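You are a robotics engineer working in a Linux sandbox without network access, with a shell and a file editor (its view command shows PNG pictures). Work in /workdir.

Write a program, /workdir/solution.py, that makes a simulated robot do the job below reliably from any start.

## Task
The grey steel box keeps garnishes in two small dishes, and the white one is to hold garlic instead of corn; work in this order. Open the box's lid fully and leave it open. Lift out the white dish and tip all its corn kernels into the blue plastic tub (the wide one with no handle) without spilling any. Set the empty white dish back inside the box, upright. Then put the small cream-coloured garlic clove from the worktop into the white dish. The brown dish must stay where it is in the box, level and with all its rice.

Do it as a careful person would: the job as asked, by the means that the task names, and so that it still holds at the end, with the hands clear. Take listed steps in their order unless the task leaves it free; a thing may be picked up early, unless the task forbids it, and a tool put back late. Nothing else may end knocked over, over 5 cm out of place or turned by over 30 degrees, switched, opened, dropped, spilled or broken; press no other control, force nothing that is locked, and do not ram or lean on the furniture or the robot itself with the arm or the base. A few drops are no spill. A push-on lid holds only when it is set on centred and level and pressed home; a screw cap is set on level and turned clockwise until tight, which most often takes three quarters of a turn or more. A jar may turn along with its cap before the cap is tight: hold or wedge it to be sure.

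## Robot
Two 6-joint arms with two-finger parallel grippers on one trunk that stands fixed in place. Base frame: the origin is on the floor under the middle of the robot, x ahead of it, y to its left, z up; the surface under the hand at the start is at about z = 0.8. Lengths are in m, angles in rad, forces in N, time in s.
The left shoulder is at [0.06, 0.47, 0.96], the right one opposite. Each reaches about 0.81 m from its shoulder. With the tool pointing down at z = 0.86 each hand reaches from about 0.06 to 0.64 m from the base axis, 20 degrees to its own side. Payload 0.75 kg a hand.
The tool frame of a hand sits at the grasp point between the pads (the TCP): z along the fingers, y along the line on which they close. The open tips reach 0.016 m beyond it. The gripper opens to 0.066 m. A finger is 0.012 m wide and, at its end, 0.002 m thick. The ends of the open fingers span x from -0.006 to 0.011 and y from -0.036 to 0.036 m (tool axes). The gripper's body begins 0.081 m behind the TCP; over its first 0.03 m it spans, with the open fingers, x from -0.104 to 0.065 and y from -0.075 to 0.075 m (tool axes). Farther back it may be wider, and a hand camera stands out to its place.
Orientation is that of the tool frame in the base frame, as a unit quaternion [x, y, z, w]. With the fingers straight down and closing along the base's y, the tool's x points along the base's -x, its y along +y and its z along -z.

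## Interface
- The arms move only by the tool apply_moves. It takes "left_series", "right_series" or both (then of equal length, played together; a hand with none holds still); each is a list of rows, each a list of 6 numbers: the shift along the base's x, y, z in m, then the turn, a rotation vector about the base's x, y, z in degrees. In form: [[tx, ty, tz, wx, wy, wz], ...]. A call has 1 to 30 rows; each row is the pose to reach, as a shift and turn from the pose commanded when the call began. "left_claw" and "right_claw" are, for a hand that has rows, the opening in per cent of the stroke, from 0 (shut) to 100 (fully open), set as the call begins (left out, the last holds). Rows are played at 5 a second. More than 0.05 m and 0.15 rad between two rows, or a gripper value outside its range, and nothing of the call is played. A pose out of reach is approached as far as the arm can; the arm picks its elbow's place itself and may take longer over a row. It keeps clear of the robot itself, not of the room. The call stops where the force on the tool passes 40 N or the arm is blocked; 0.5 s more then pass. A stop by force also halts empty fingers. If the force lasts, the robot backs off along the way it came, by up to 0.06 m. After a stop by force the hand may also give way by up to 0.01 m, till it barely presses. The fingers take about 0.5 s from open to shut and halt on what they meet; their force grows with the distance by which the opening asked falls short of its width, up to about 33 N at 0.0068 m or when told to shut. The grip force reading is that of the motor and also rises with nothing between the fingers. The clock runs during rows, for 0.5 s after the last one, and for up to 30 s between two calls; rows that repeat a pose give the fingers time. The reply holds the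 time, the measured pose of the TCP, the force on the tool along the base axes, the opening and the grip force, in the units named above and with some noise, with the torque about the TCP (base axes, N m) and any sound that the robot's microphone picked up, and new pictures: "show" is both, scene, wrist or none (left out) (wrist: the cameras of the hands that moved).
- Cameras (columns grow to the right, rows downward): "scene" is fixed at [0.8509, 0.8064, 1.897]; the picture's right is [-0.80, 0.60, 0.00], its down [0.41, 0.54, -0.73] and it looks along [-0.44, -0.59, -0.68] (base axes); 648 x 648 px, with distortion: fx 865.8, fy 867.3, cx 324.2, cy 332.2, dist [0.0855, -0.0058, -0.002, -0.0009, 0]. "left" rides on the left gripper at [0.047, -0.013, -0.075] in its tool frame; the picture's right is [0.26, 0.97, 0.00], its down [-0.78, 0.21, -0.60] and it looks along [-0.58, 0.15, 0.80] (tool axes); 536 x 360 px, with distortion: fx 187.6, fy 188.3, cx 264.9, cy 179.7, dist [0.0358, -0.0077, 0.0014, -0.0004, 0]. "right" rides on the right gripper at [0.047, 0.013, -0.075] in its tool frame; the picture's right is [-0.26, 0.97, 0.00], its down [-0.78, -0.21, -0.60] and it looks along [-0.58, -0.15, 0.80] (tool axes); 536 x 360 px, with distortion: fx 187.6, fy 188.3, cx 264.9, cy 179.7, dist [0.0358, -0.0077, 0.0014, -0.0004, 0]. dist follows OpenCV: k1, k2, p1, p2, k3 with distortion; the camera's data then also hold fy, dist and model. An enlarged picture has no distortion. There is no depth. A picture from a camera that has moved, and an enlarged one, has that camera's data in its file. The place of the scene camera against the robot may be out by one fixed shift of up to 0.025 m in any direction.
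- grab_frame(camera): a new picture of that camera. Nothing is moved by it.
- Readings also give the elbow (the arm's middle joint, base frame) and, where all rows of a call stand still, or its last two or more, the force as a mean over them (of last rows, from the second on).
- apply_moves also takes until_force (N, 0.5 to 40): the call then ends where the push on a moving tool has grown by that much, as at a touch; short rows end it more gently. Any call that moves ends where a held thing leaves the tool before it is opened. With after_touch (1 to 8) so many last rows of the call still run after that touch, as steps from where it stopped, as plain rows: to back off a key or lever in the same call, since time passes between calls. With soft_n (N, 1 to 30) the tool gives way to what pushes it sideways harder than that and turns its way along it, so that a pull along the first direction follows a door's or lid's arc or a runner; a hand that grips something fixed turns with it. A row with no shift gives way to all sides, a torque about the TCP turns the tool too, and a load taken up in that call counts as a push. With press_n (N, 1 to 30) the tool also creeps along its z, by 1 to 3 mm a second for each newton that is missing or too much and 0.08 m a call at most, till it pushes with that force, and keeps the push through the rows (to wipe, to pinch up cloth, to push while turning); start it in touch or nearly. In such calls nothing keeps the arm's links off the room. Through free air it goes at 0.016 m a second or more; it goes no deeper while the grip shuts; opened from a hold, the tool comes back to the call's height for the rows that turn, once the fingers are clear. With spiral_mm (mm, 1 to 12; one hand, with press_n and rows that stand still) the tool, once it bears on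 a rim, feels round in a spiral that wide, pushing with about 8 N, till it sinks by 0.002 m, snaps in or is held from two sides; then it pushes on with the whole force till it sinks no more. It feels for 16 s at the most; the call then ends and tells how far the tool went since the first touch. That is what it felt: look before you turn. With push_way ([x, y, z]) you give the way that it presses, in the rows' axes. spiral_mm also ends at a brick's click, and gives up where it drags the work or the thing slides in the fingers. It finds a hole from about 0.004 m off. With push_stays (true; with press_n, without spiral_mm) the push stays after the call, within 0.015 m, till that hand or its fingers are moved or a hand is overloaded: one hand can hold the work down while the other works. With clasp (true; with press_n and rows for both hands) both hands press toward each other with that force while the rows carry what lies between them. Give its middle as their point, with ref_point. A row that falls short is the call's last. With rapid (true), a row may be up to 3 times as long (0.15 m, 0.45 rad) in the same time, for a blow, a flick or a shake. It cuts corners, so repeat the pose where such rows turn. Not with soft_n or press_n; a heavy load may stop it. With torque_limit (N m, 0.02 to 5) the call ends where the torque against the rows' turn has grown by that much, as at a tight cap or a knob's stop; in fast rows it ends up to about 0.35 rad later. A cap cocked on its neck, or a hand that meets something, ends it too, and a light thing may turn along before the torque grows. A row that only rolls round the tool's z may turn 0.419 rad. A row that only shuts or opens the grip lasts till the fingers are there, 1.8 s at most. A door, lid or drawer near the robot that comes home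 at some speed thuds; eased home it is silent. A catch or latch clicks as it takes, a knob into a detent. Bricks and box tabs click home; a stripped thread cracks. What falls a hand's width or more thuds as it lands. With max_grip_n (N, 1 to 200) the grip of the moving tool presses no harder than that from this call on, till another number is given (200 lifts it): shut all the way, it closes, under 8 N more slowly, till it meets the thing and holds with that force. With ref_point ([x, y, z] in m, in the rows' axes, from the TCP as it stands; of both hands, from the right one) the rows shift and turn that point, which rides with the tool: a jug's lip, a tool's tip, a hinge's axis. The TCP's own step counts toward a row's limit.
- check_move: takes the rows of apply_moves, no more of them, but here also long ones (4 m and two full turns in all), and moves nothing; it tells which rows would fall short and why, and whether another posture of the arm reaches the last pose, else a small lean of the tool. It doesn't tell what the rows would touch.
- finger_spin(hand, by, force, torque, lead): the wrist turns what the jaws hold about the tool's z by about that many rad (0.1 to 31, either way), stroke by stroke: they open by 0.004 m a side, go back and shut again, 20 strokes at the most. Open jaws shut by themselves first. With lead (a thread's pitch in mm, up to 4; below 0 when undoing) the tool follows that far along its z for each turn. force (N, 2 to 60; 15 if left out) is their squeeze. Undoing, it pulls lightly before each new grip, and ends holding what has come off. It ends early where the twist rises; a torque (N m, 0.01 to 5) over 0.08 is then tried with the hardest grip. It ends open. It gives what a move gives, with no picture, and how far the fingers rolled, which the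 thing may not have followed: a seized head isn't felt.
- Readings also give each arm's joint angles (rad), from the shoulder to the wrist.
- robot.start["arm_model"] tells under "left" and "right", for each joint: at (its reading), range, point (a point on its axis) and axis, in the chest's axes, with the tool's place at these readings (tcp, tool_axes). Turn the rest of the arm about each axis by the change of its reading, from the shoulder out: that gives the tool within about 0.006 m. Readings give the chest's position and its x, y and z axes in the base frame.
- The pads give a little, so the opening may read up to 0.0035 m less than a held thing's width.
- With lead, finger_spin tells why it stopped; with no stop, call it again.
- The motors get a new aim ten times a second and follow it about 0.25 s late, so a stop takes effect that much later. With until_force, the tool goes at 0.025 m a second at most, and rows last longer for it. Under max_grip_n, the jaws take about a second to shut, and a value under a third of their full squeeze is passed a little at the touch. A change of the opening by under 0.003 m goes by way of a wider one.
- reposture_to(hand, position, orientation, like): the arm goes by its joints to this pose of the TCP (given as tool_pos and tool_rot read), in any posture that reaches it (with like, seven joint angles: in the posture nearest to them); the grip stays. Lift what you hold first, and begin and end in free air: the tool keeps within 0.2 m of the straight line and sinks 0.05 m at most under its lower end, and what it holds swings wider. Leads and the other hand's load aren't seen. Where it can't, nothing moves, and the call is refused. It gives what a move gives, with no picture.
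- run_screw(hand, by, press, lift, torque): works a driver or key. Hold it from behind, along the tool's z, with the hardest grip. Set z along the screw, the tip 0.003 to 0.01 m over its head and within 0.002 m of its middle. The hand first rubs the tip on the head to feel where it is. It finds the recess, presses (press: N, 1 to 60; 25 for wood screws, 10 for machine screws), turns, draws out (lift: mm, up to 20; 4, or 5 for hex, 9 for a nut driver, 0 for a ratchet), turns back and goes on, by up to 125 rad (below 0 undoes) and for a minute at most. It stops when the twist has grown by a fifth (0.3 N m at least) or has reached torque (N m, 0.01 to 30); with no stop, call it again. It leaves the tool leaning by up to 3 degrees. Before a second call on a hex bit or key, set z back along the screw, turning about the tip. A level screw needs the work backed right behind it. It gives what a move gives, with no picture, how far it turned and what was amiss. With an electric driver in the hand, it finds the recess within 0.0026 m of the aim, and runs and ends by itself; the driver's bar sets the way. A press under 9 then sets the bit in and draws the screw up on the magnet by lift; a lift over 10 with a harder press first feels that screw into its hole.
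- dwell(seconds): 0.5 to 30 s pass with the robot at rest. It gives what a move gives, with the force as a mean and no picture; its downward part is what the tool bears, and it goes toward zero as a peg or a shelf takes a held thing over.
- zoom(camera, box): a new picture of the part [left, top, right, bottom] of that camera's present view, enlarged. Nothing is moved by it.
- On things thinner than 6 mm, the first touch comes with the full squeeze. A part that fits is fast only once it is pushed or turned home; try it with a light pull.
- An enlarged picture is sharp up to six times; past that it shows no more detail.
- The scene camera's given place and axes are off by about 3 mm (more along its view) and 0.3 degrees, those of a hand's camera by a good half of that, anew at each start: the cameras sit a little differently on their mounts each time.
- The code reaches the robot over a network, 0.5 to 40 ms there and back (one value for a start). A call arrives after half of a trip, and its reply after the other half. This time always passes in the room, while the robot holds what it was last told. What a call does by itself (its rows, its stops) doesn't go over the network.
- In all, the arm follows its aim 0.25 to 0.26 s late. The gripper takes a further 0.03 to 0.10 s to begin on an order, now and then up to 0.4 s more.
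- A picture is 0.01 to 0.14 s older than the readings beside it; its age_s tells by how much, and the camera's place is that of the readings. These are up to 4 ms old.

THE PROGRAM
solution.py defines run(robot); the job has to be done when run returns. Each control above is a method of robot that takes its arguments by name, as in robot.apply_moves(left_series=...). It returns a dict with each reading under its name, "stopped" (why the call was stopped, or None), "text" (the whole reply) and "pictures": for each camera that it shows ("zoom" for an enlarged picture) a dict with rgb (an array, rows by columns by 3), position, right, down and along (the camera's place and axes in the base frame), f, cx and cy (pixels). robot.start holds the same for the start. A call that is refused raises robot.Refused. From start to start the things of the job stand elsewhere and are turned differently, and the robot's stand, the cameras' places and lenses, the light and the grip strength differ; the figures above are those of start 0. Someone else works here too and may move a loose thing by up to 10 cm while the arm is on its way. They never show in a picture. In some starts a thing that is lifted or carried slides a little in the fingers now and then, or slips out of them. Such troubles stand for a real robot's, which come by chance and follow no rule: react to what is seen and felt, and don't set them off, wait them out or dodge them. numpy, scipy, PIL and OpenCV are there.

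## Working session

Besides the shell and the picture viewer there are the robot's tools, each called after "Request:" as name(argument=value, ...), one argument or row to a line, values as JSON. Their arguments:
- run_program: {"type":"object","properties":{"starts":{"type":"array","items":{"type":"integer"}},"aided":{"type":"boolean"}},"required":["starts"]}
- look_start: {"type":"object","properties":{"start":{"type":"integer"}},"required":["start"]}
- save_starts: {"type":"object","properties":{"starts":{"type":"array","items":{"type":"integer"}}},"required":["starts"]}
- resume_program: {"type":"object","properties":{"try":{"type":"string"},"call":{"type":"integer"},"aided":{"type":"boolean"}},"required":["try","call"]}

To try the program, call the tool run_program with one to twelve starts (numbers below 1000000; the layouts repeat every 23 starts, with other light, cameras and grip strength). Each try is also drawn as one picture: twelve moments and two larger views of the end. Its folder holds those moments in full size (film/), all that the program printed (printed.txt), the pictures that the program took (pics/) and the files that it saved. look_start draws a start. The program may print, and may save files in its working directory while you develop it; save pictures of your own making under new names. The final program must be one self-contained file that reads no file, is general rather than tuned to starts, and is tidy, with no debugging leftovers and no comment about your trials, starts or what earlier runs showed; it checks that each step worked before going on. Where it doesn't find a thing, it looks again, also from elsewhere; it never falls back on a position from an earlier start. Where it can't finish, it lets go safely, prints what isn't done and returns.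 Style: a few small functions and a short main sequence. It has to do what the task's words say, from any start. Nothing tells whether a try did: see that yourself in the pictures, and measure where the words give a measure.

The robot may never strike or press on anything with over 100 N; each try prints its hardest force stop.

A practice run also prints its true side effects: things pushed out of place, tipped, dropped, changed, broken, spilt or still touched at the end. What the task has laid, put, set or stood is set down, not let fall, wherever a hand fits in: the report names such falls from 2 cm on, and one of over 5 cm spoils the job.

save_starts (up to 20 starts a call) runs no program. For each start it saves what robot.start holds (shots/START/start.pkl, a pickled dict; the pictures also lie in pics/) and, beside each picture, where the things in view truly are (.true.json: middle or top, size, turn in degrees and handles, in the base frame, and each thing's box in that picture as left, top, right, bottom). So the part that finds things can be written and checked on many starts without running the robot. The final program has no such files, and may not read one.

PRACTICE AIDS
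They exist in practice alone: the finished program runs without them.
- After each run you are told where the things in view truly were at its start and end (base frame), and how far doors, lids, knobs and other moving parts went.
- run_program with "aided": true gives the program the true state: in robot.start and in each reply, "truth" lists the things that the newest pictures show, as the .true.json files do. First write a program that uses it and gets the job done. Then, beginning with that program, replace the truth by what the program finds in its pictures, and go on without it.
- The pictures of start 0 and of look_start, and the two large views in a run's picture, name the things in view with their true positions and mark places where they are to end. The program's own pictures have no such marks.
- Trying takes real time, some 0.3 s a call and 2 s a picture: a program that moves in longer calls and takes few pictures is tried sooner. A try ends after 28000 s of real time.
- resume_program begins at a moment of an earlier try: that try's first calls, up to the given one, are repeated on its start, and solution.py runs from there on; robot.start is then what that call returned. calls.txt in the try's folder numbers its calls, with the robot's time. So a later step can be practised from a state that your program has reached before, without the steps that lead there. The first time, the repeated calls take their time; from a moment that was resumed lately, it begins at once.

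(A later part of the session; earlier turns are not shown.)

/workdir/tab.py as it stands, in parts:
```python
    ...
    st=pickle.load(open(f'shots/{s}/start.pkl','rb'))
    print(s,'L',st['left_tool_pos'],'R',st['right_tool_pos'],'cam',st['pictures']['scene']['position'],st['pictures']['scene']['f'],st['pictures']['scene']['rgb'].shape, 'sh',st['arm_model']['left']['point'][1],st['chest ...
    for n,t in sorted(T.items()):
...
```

View /tmp/sc0.png

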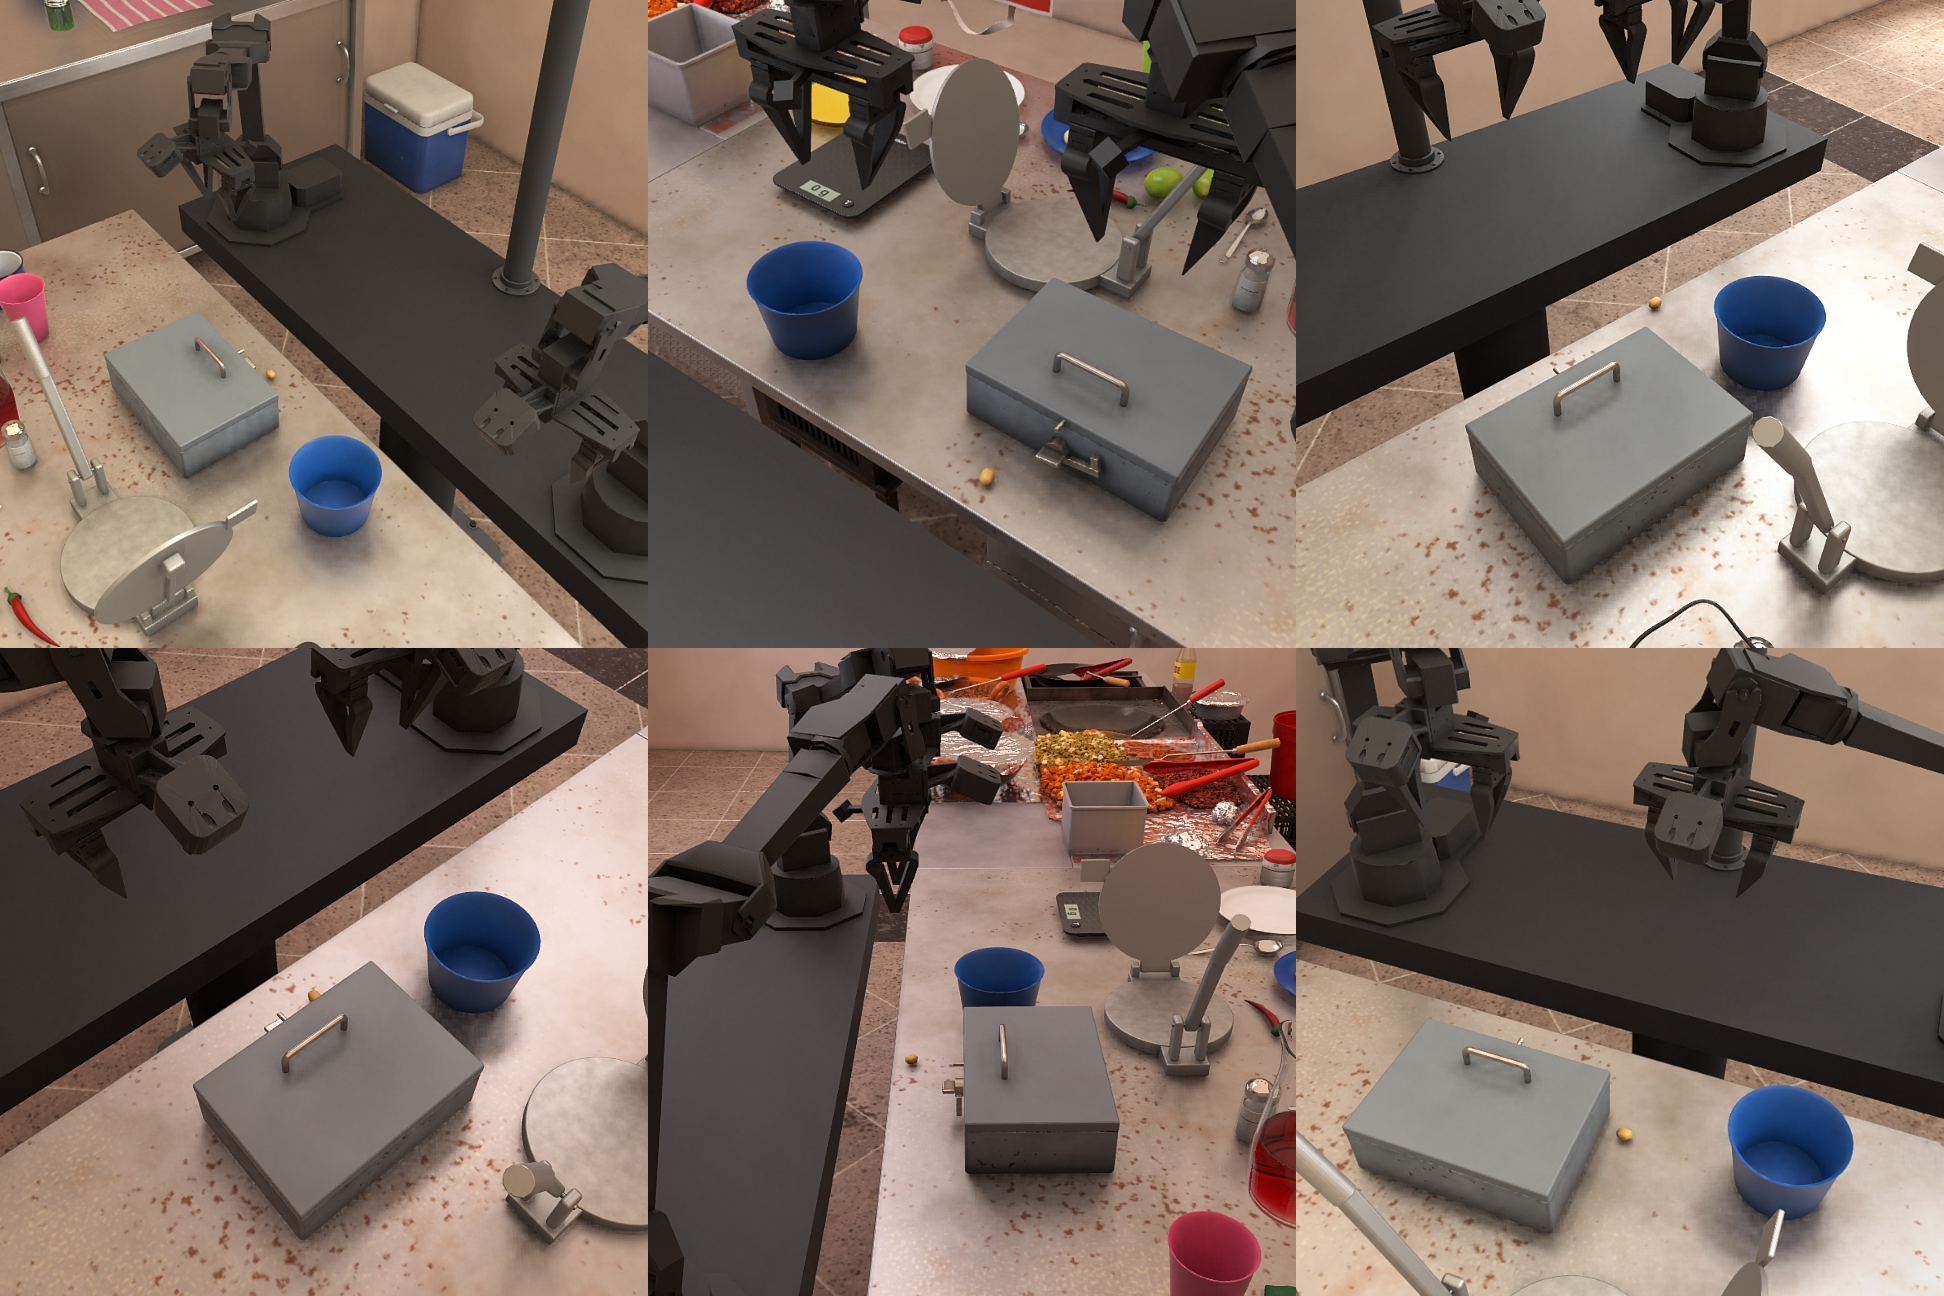

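View /tmp/sc1.png

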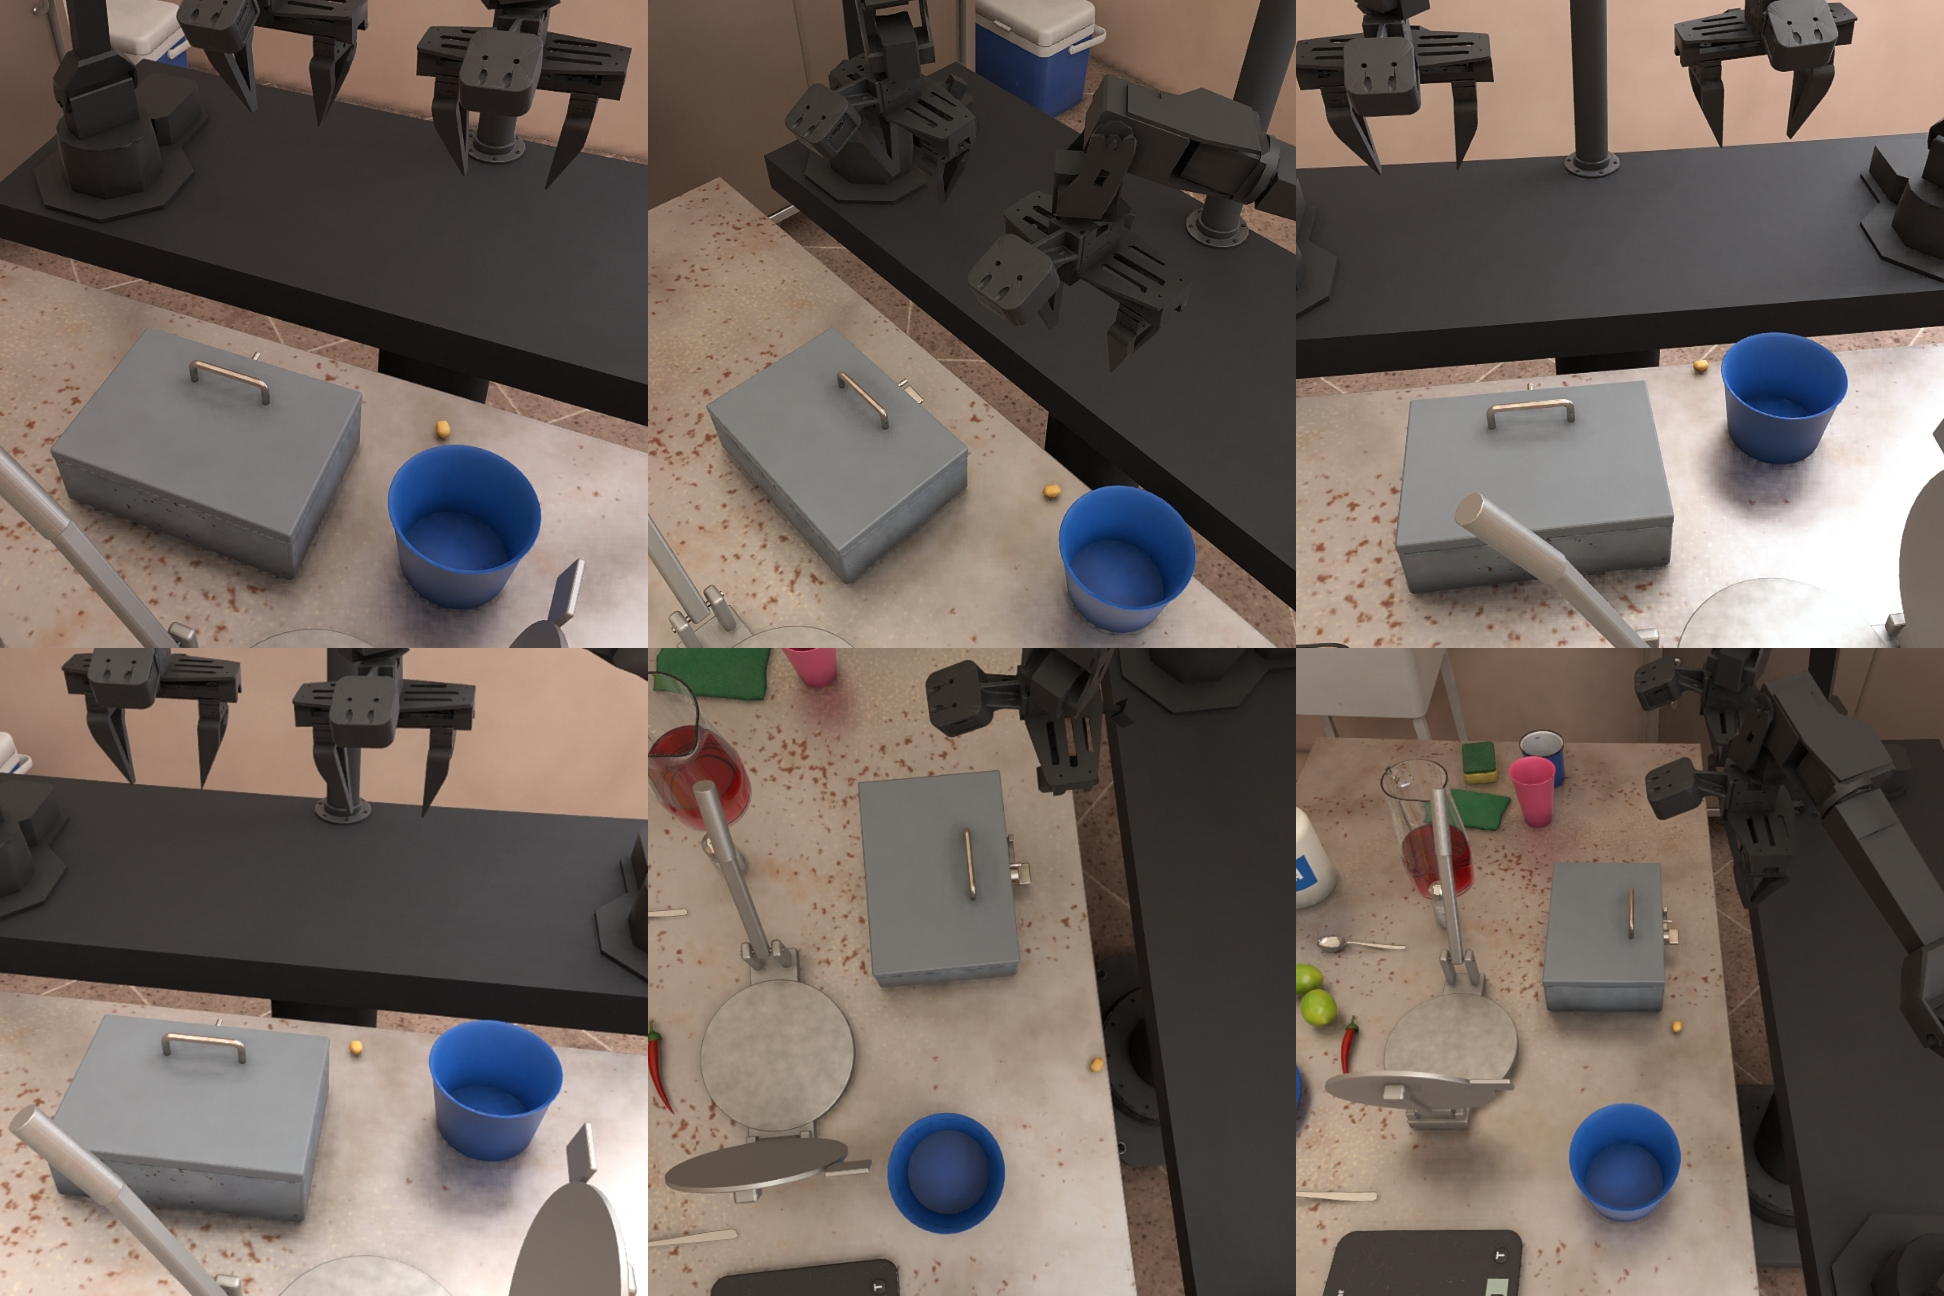

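View /tmp/sc2.png

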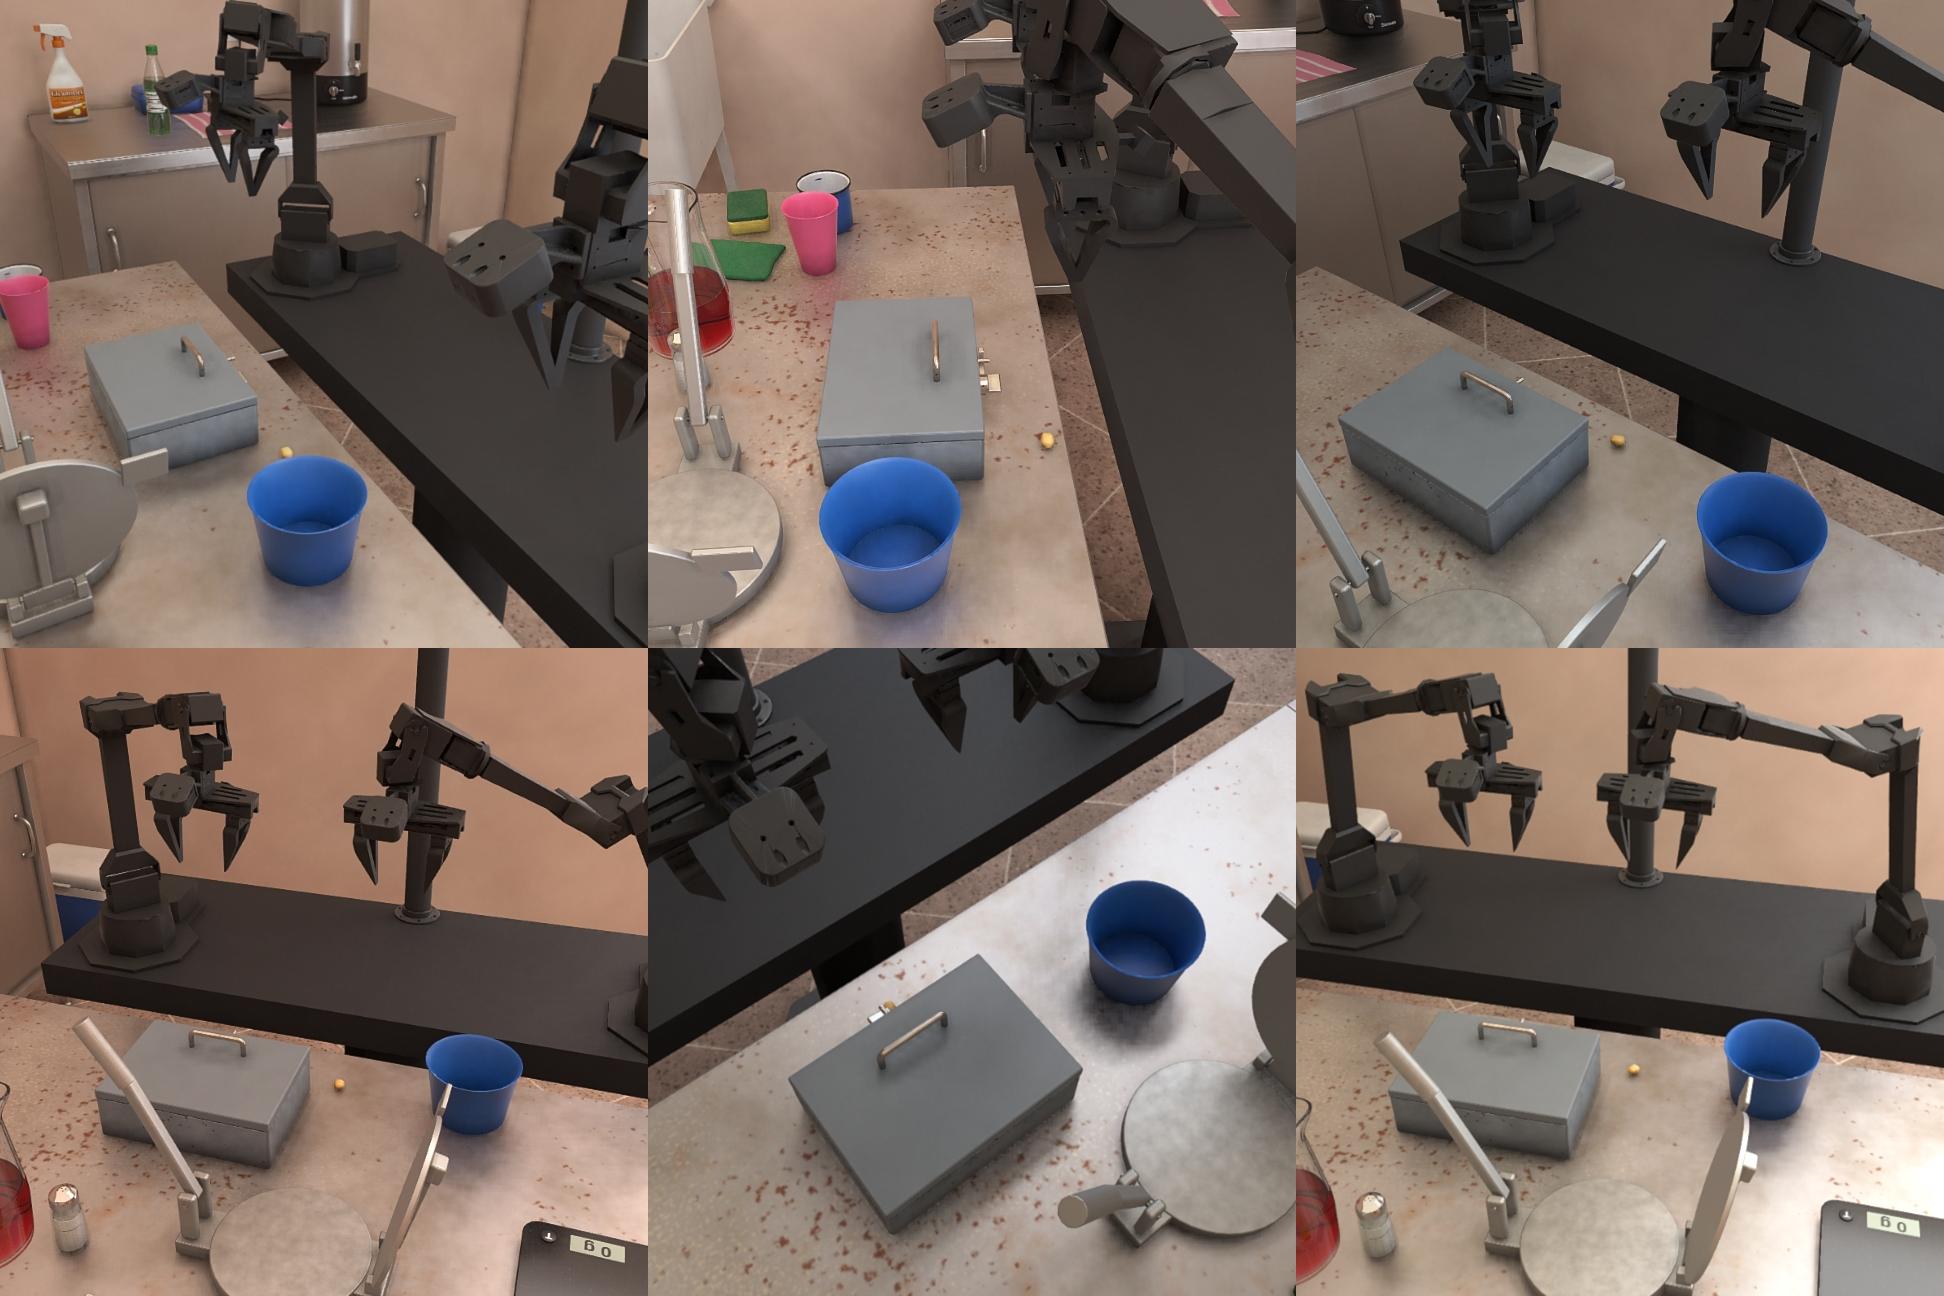

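View /tmp/sc3.png

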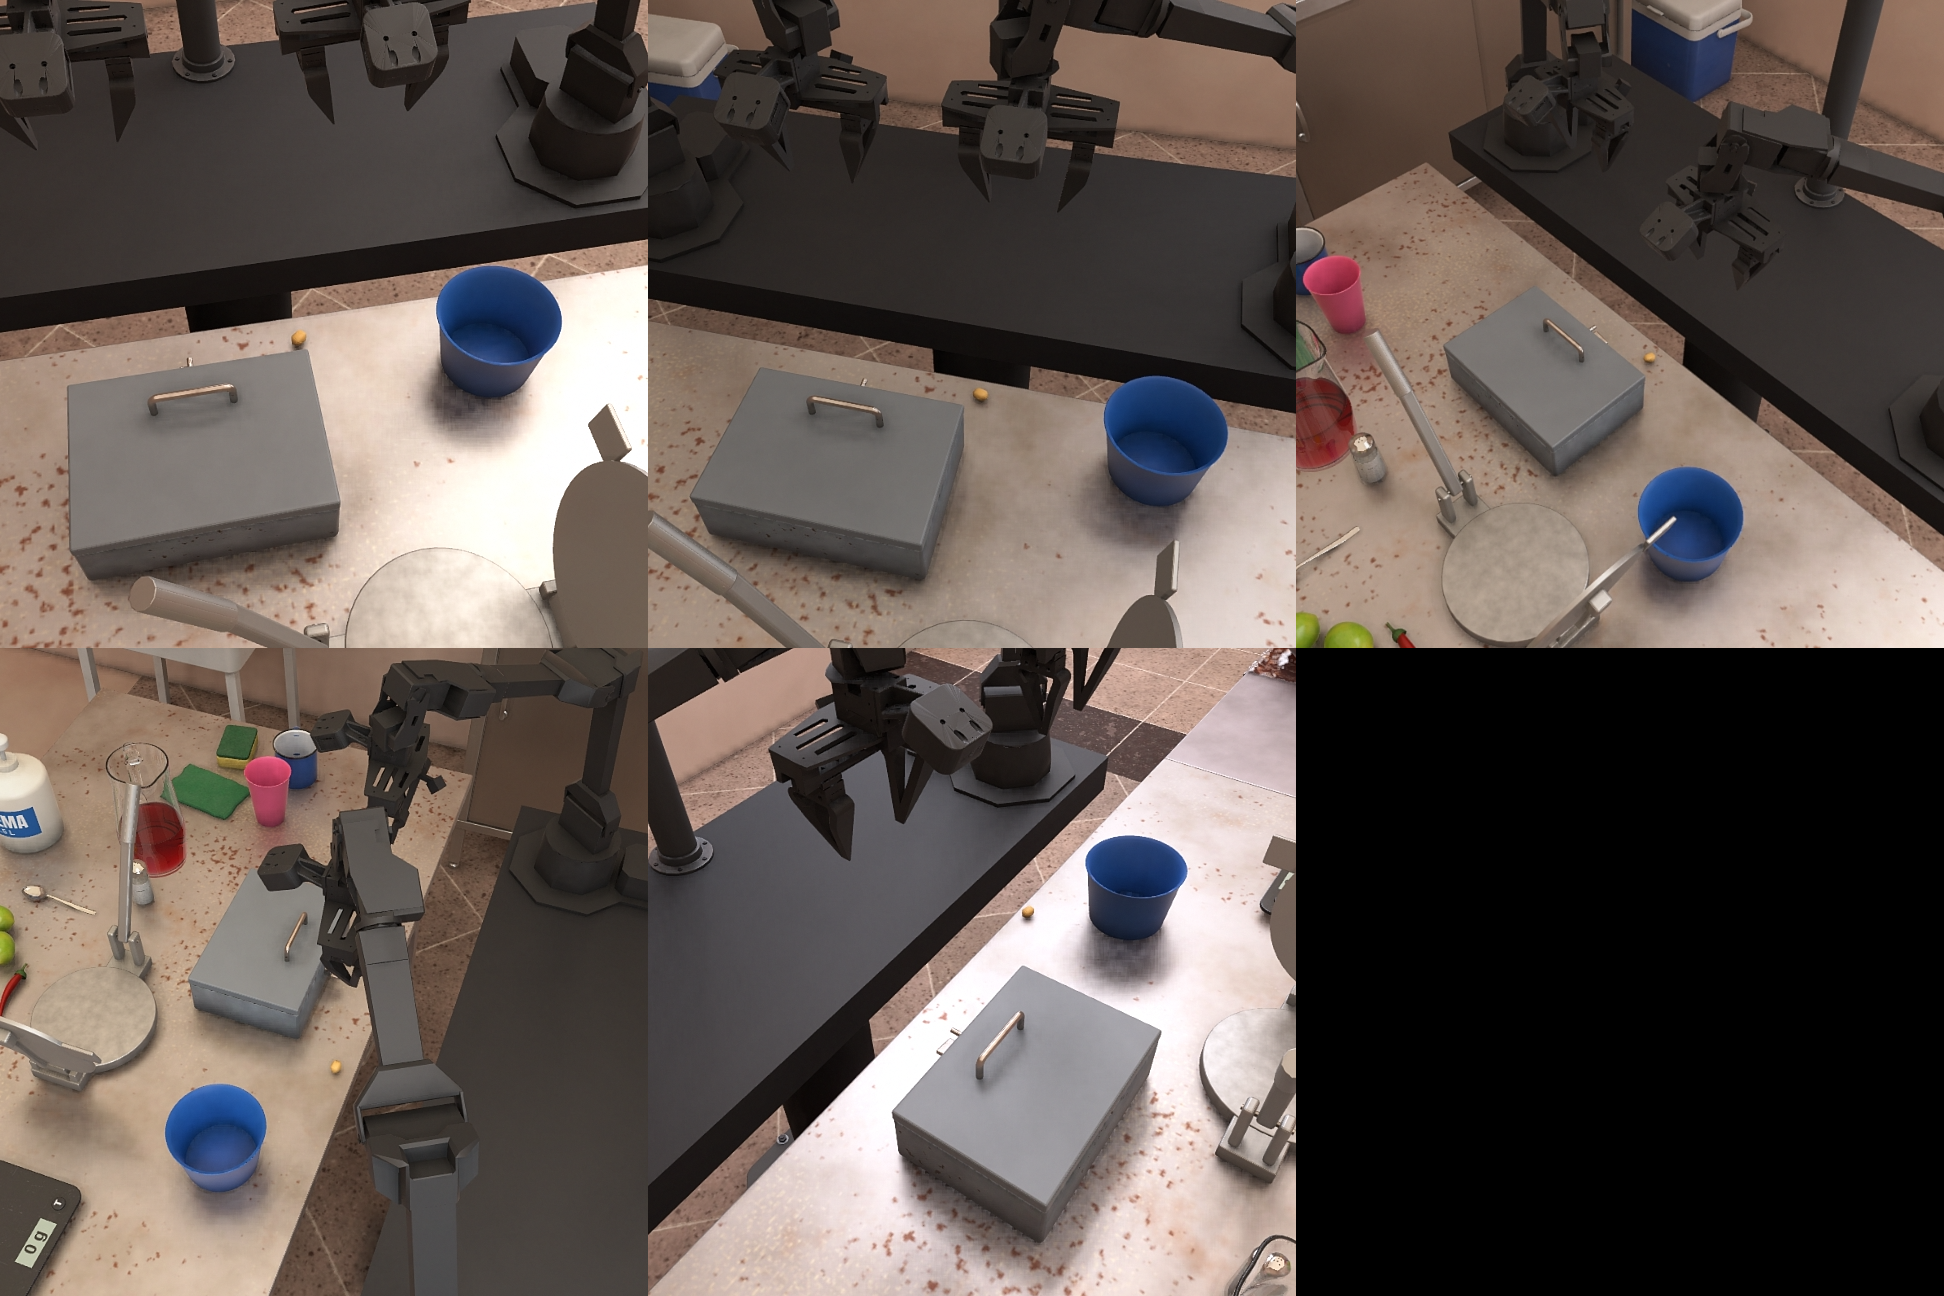

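```bash
cd /workdir && mkdir -p dev && cat > dev/common.py <<'E'
import json,pickle,glob,numpy as np,cv2
from scipy.spatial.transform import Rotation as Rot
def truth(s):
    T={}
    for f in glob.glob(f'/workdir/shots/{s}/pics/*.true.json'):
        for t in json.load(open(f))['things']: T[t['name']]=t
    return T
def start(s): return pickle.load(open(f'/workdir/shots/{s}/start.pkl','rb'))
def loadpic(path):
    p=json.load(open(path.replace('.png','.json')))
    p['rgb']=cv2.imread(path)[:,:,::-1].copy()
    return p
def proj(p,X):
    X=np.atleast_2d(np.asarray(X,float))
    R=np.array([p['right'],p['down'],p['along']])
    c=(X-np.array(p['position']))@R.T
    K=np.array([[p['f'],0,p['cx']],[0,p.get('fy',p['f']),p['cy']],[0,0,1]])
    return cv2.projectPoints(c,np.zeros(3),np.zeros(3),K,np.array(p.get('dist',np.zeros(5)),float))[0][:,0]
def sheet(ims,cols,path,scale=1):
    h=max(i.shape[0] for i in ims);w=max(i.shape[1] for i in ims)
    rows=-(-len(ims)//cols)
    S=np.zeros((rows*h,cols*w,3),np.uint8)
    for k,i in enumerate(ims): S[k//cols*h:k//cols*h+i.shape[0],k%cols*w:k%cols*w+i.shape[1]]=i
    if scale!=1: S=cv2.resize(S,None,fx=scale,fy=scale,interpolation=cv2.INTER_AREA if scale<1 else cv2.INTER_CUBIC)
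    cv2.imwrite(path,S[:,:,::-1])
E
cat > dev/v1.py <<'E'
from common import *
ims=[]
for s in [1,2,3,4,5,16]:
  st=start(s);T=truth(s)
  for c in['right','left']:
    p=st['pictures'][c];im=p['rgb'].copy()
    b=np.array(T['cash box']['centre'])
    cs=np.array([[b[0]+sx*.09,b[1]+sy*.125,.88] for sx,sy in[(-1,-1),(-1,1),(1,1),(1,-1)]])
    pts=np.vstack([np.linspace(cs[i],cs[(i+1)%4],20) for i in range(4)])
    cv2.polylines(im,[proj(p,pts).astype(np.int32)],True,(0,255,0))
    t=T['plastic tub']['centre'];a=np.linspace(0,6.283,60)
    cv2.polylines(im,[proj(p,np.c_[t[0]+.066*np.cos(a),t[1]+.066*np.sin(a),.89+0*a]).astype(np.int32)],True,(0,255,0))
    cv2.circle(im,tuple(proj(p,T['garlic clove']['centre'])[0].astype(int).tolist()),3,(255,0,0))
    ims.append(im)
sheet(ims,3,'/tmp/a.png')
E
cd dev && python3 v1.py
```

```text
(no output)
```

View /tmp/a.png

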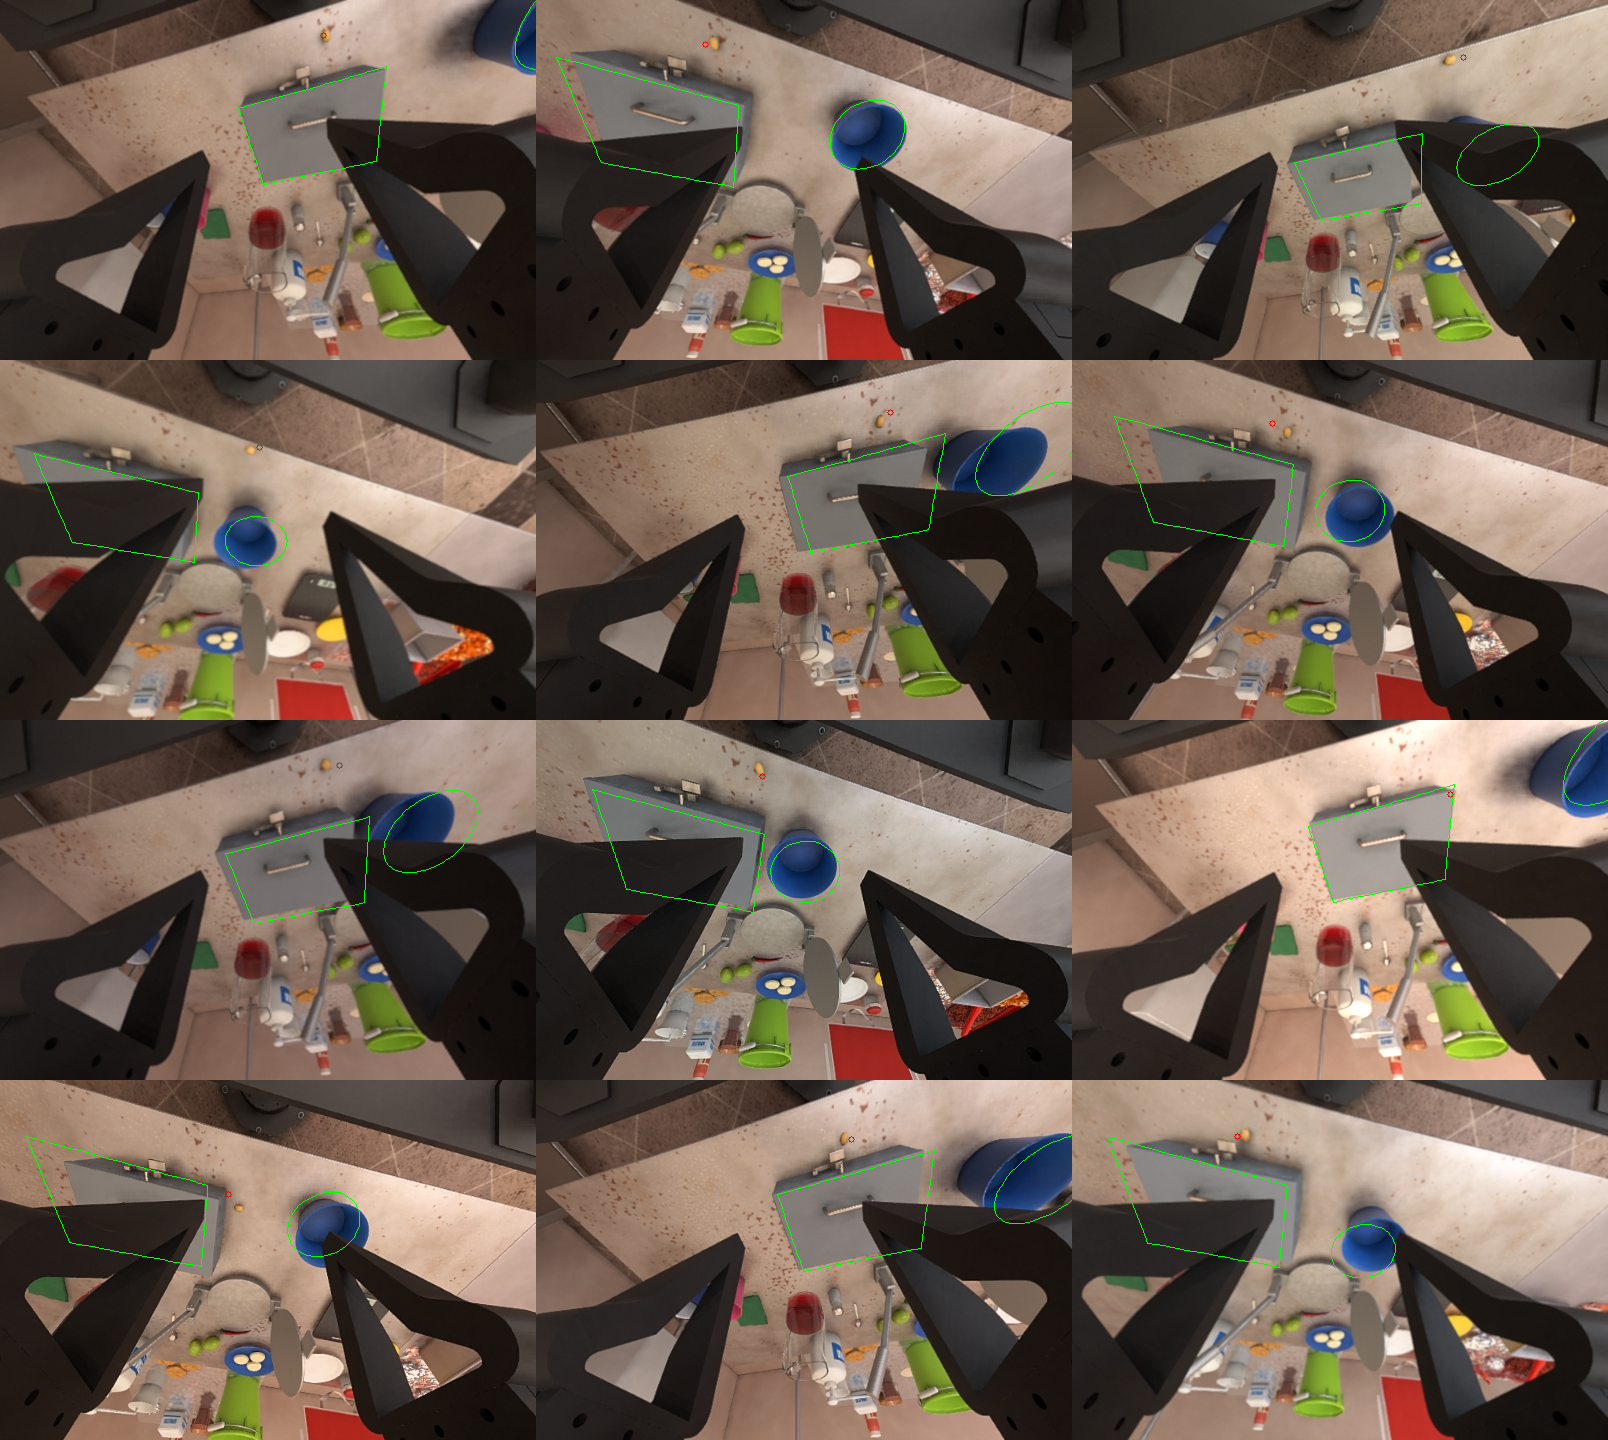

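```bash
cd /workdir && cat > dev/lib0.py <<'E'
import numpy as np, cv2, pickle, os, time
from scipy.spatial.transform import Rotation as Rot
np.set_printoptions(precision=4, suppress=True, linewidth=160)
DOWN = Rot.from_quat([0, 1, 0, 0])
def RZ(a): return Rot.from_euler('z', a, degrees=True)
def RY(a): return Rot.from_euler('y', a, degrees=True)
def RX(a): return Rot.from_euler('x', a, degrees=True)
class Hand:
    def __init__(s, robot, side):
        s.robot, s.side = robot, side
        s.read(robot.start); s.cp, s.cr = s.p.copy(), s.r
    def read(s, rep):
        s.rep = rep
        s.p = np.array(rep[s.side+'_tool_pos']); s.r = Rot.from_quat(rep[s.side+'_tool_rot'])
        s.f = np.array(rep[s.side+'_ft_force']); s.w = rep[s.side+'_grip_width']
    def play(s, poses, claw=None, **kw):
        for i in range(0, len(poses), 30):
            part = poses[i:i+30]
            rows = [list(map(float, np.r_[p-s.cp, (r*s.cr.inv()).as_rotvec(degrees=True)])) for p, r in part]
            a = {s.side+'_series': rows}
            if claw is not None: a[s.side+'_claw'] = claw
            rep = s.robot.apply_moves(**a, **kw); s.read(rep)
            s.cp, s.cr = np.array(part[-1][0], float), part[-1][1]
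            print(s.side, 't', rep['t'], 'cmd', s.cp, 'err', (s.p-s.cp)*1000, 'rot', (s.r*s.cr.inv()).as_rotvec(degrees=True).round(1), 'F', s.f, 'w', s.w, rep[s.side+'_gripper_force'], rep['stopped'])
            if rep['stopped']:
                print(rep['text']); s.cp, s.cr = s.p.copy(), s.r; break
        return rep
    def go(s, p, r=None, step=.03, turn=.12, hold=0, **kw):
        p = np.array(p, float); r = s.cr if r is None else r
        rv = (r*s.cr.inv()).as_rotvec()
        n = max(1, int(np.ceil(max(np.linalg.norm(p-s.cp)/step, np.linalg.norm(rv)/turn))))
        return s.play([(s.cp+(p-s.cp)*k/n, Rot.from_rotvec(rv*k/n)*s.cr) for k in list(range(1, n+1))+[n]*hold], **kw)
    def grip(s, claw, n=4, **kw): return s.play([(s.cp, s.cr)]*n, claw=claw, **kw)
def things(rep): return {t['name']: t for t in rep['truth']} if isinstance(rep['truth'], list) else {t['name']: t for t in rep['truth']['things']}
E
cat > dev/e1.py <<'E'
def run(robot):
    print(os.getcwd(), os.listdir('.'), os.path.exists('/workdir/dev'), os.cpu_count())
    print(str(robot.start['truth'])[:300])
    T = things(robot.start)
    L, R = Hand(robot, 'left'), Hand(robot, 'right')
    L.go([.3, .35, 1.13])
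    h = np.array(T['cash box lid']['handles'][0]); piv = np.array(T['cash box lid']['pivot'])
    r = RZ(90)*DOWN
    R.go(h+[0, 0, .15], r, show='both')
    rep = R.go(h+[0, 0, .06], r, show='wrist')
    print(rep['text'])
    z = robot.zoom(camera='right', box=[150, 60, 390, 240]); print(z['text'], {k: (v if k != 'rgb' else v.shape) for k, v in z['pictures']['zoom'].items()})
    R.go(h+[0, 0, .004], r, step=.015, show='both')
    R.grip(0, show='both')
    def at(a): return piv+RY(a).apply(h+[0,0,.004]-piv)
    for a0, a1 in [(0, 20), (20, 45)]:
        rep = R.play([(at(a), r) for a in np.linspace(a0, a1, 8)[1:]], show='both')
        print(things(rep)['cash box lid'])
    rep = R.grip(45, n=8, show='both')
    print(things(rep)['cash box lid'])
    rep = R.grip(100, n=8, show='both')
    print(things(rep))
    print(rep['text'])
E
cat dev/lib0.py dev/e1.py > solution.py
```

```text
(no output)
```

Request:
run_program(
  starts=[1],
  aided=true,
)

```text
start 1: the program ran to its end; ended at 20 s after 10 calls; force stops 0; side effects: none; picture: runs/004_start1/film.png
truly, at the start (base frame, m): cash box lid middle [0.429, -0.12, 0.873], turned to -0.0 degrees (shut 0.0, open 100.0); plastic tub middle [0.337, 0.235, 0.845], turned -77.0 degrees; garlic clove middle [0.278, -0.071, 0.807], turned 143.0 degrees; cash box hook middle [0.331, -0.131, 0.834], turned to 80.0 degrees (shut 0.0, open 80.0); cash box middle [0.43, -0.12, 0.832], turned -90.0 degrees; press lever middle [0.65, -0.1, 0.997], turned to 115.0 degrees (shut -14.0, open 115.0); press plate middle [0.647, 0.215, 0.933], turned to 105.0 degrees (shut 0.0, open 105.0)
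truly, at the end (base frame, m): cash box lid middle [0.437, -0.118, 0.873], turned to -0.0 degrees (shut 0.0, open 100.0); plastic tub middle [0.337, 0.235, 0.845], turned -77.0 degrees; garlic clove middle [0.278, -0.071, 0.807], turned 143.0 degrees; cash box middle [0.437, -0.118, 0.832], turned -88.0 degrees; cash box hook middle [0.338, -0.131, 0.834], turned to 80.0 degrees (shut 0.0, open 80.0); press lever middle [0.65, -0.1, 0.997], turned to 115.0 degrees (shut -14.0, open 115.0); sealed salt shaker middle [0.7, -0.18, 0.844], turned -90.0 degrees; tortilla press middle [0.65, 0.071, 0.843], turned -90.0 degrees; hibiscus jug middle [0.74, -0.3, 0.905], turned -50.0 degrees; plastic cup middle [0.57, -0.45, 0.854], turned -90.0 degrees; press plate middle [0.647, 0.215, 0.933], turned to 105.0 degrees (shut 0.0, open 105.0); kitchen scale tare button middle [0.544, 0.365, 0.819], slid to -0.0 (shut 0.0, open 0.002); chilli middle [0.804, 0.072, 0.808]; teaspoon middle [0.83, -0.12, 0.807], turned 0.0 degrees
truly, parts that move: cash box lid turns from 0 (shut) to 100 (open) degrees: -0 at the start, -0 to 39.4 on the way, -0 at the end; cash box hook turns from 0 (shut) to 80 (open) degrees: 80 at the start, 80 to 80 on the way, 80 at the end; press lever turns from -14 (shut) to 115 (open) degrees: 115 at the start, 115 to 115 on the way, 115 at the end; press plate turns from 0 (shut) to 105 (open) degrees: 105 at the start, 105 to 105 on the way, 105 at the end; kitchen scale tare button slides from 0 (shut) to 2 (open) mm: -0 at the start, -0 to -0 on the way, -0 at the end; second utensil cabinet drawer slides from 0 (shut) to 475 (open) mm: 0 at the start, 0 to 0 on the way, 0 at the end
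.138, 1.065]], 'moves': 'turns', 'axis': [1.0, 0.0, 0.0], 'pivot': [0.65, -0.039, 0.875], 'now': 115.0, 'shut_open': [-14.0, 115.0]}, 'sealed salt shaker': {'name': 'sealed salt shaker', 'centre': [0.7, -0.18, 0.844], 'size': [0.042, 0.042, 0.088], 'yaw': -90.0, 'tilt': 0, 'foot_top_z': [0.8, 0.888]}, 'tortilla press': {'name': 'tortilla press', 'centre': [0.65, 0.071, 0.843], 'size': [0.253, 0.19, 0.086], 'yaw': -90.0, 'tilt': 0, 'foot_top_z': [0.8, 0.886]}, 'hibiscus jug': {'name': 'hibiscus jug', 'centre': [0.74, -0.3, 0.905], 'size': [0.175, 0.119, 0.21], 'yaw': -50.0, 'tilt': 0, 'foot_top_z': [0.8, 1.01], 'handles': [[0.792, -0.362, 0.934]]}, 'plastic cup': {'name': 'plastic cup', 'centre': [0.57, -0.45, 0.854], 'size': [0.084, 0.082, 0.108], 'yaw': -90.0, 'tilt': 0, 'foot_top_z': [0.8, 0.908]}, 'press plate': {'name': 'press plate', 'centre': [0.647, 0.215, 0.933], 'handles': [[0.538, 0.228, 0.985]], 'moves': 'turns', 'axis': [-1.0, 0.0, 0.0], 'pivot': [0.65, 0.187, 0.831], 'now': 105.0, 'shut_open': [0.0, 105.0]}, 'kitchen scale tare button': {'name': 'kitchen scale tare button', 'centre': [0.544, 0.365, 0.819], 'handles': [[0.544, 0.365, 0.821]], 'moves': 'slides', 'axis': [0.0, 0.0, -1.0], 'now': -0.0, 'shut_open': [0.0, 0.002]}, 'chilli': {'name': 'chilli', 'centre': [0.804, 0.072, 0.808], 'corners': [[0.807, 0.032, 0.808], [0.792, 0.129, 0.801], [0.79, 0.13, 0.805], [0.799, 0.037, 0.806]], 'top_z': 0.817}, 'teaspoon': {'name': 'teaspoon', 'centre': [0.83, -0.12, 0.807], 'size': [0.14, 0.029, 0.014], 'yaw': 0.0, 'tilt': 0, 'foot_top_z': [0.8, 0.814], 'handles': [[0.811, -0.12, 0.807]]}}
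t: 20.1
left_tool_pos: [0.3005, 0.3509, 1.1328]
left_tool_rot: [-0.001, 1.0, 0.002, -0.007]
left_ft_force: [5.2, -2.5, 2.2]
left_mean force: [4.98, -3.06, 1.88]
left_wrist_torque: [0.03, 0.04, 0.06]
left_grip_width: 0.0659
left_gripper_force: 0.0
left_joint angles: [0.457, -0.265, 0.0, 1.609, 0.003, 1.813, 0.459]
left_elbow: [0.04, 0.4773, 1.2671]
right_tool_pos: [0.4529, -0.1197, 0.9888]
right_tool_rot: [0.708, -0.706, -0.009, 0.012]
right_ft_force: [-10.6, -8.4, -5.3]
right_mean force: [-10.75, -9.91, -6.39]
right_wrist_torque: [0.28, -0.2, -0.03]
right_grip_width: 0.0658
right_gripper_force: 0.0
right_joint angles: [0.723, 0.67, 0.0, 0.798, 0.016, 1.7, -0.85]
right_elbow: [0.2343, -0.3178, 1.1583]
right joints allow a turn about the tool's z of: [3.84, -2.094]
chest position: [0.0001, 0.0, 0.9601]
chest axes: [[1.0, 0.0, 0.0], [0.0, 1.0, 0.0], [0.0, 0.0, 1.0]]
```

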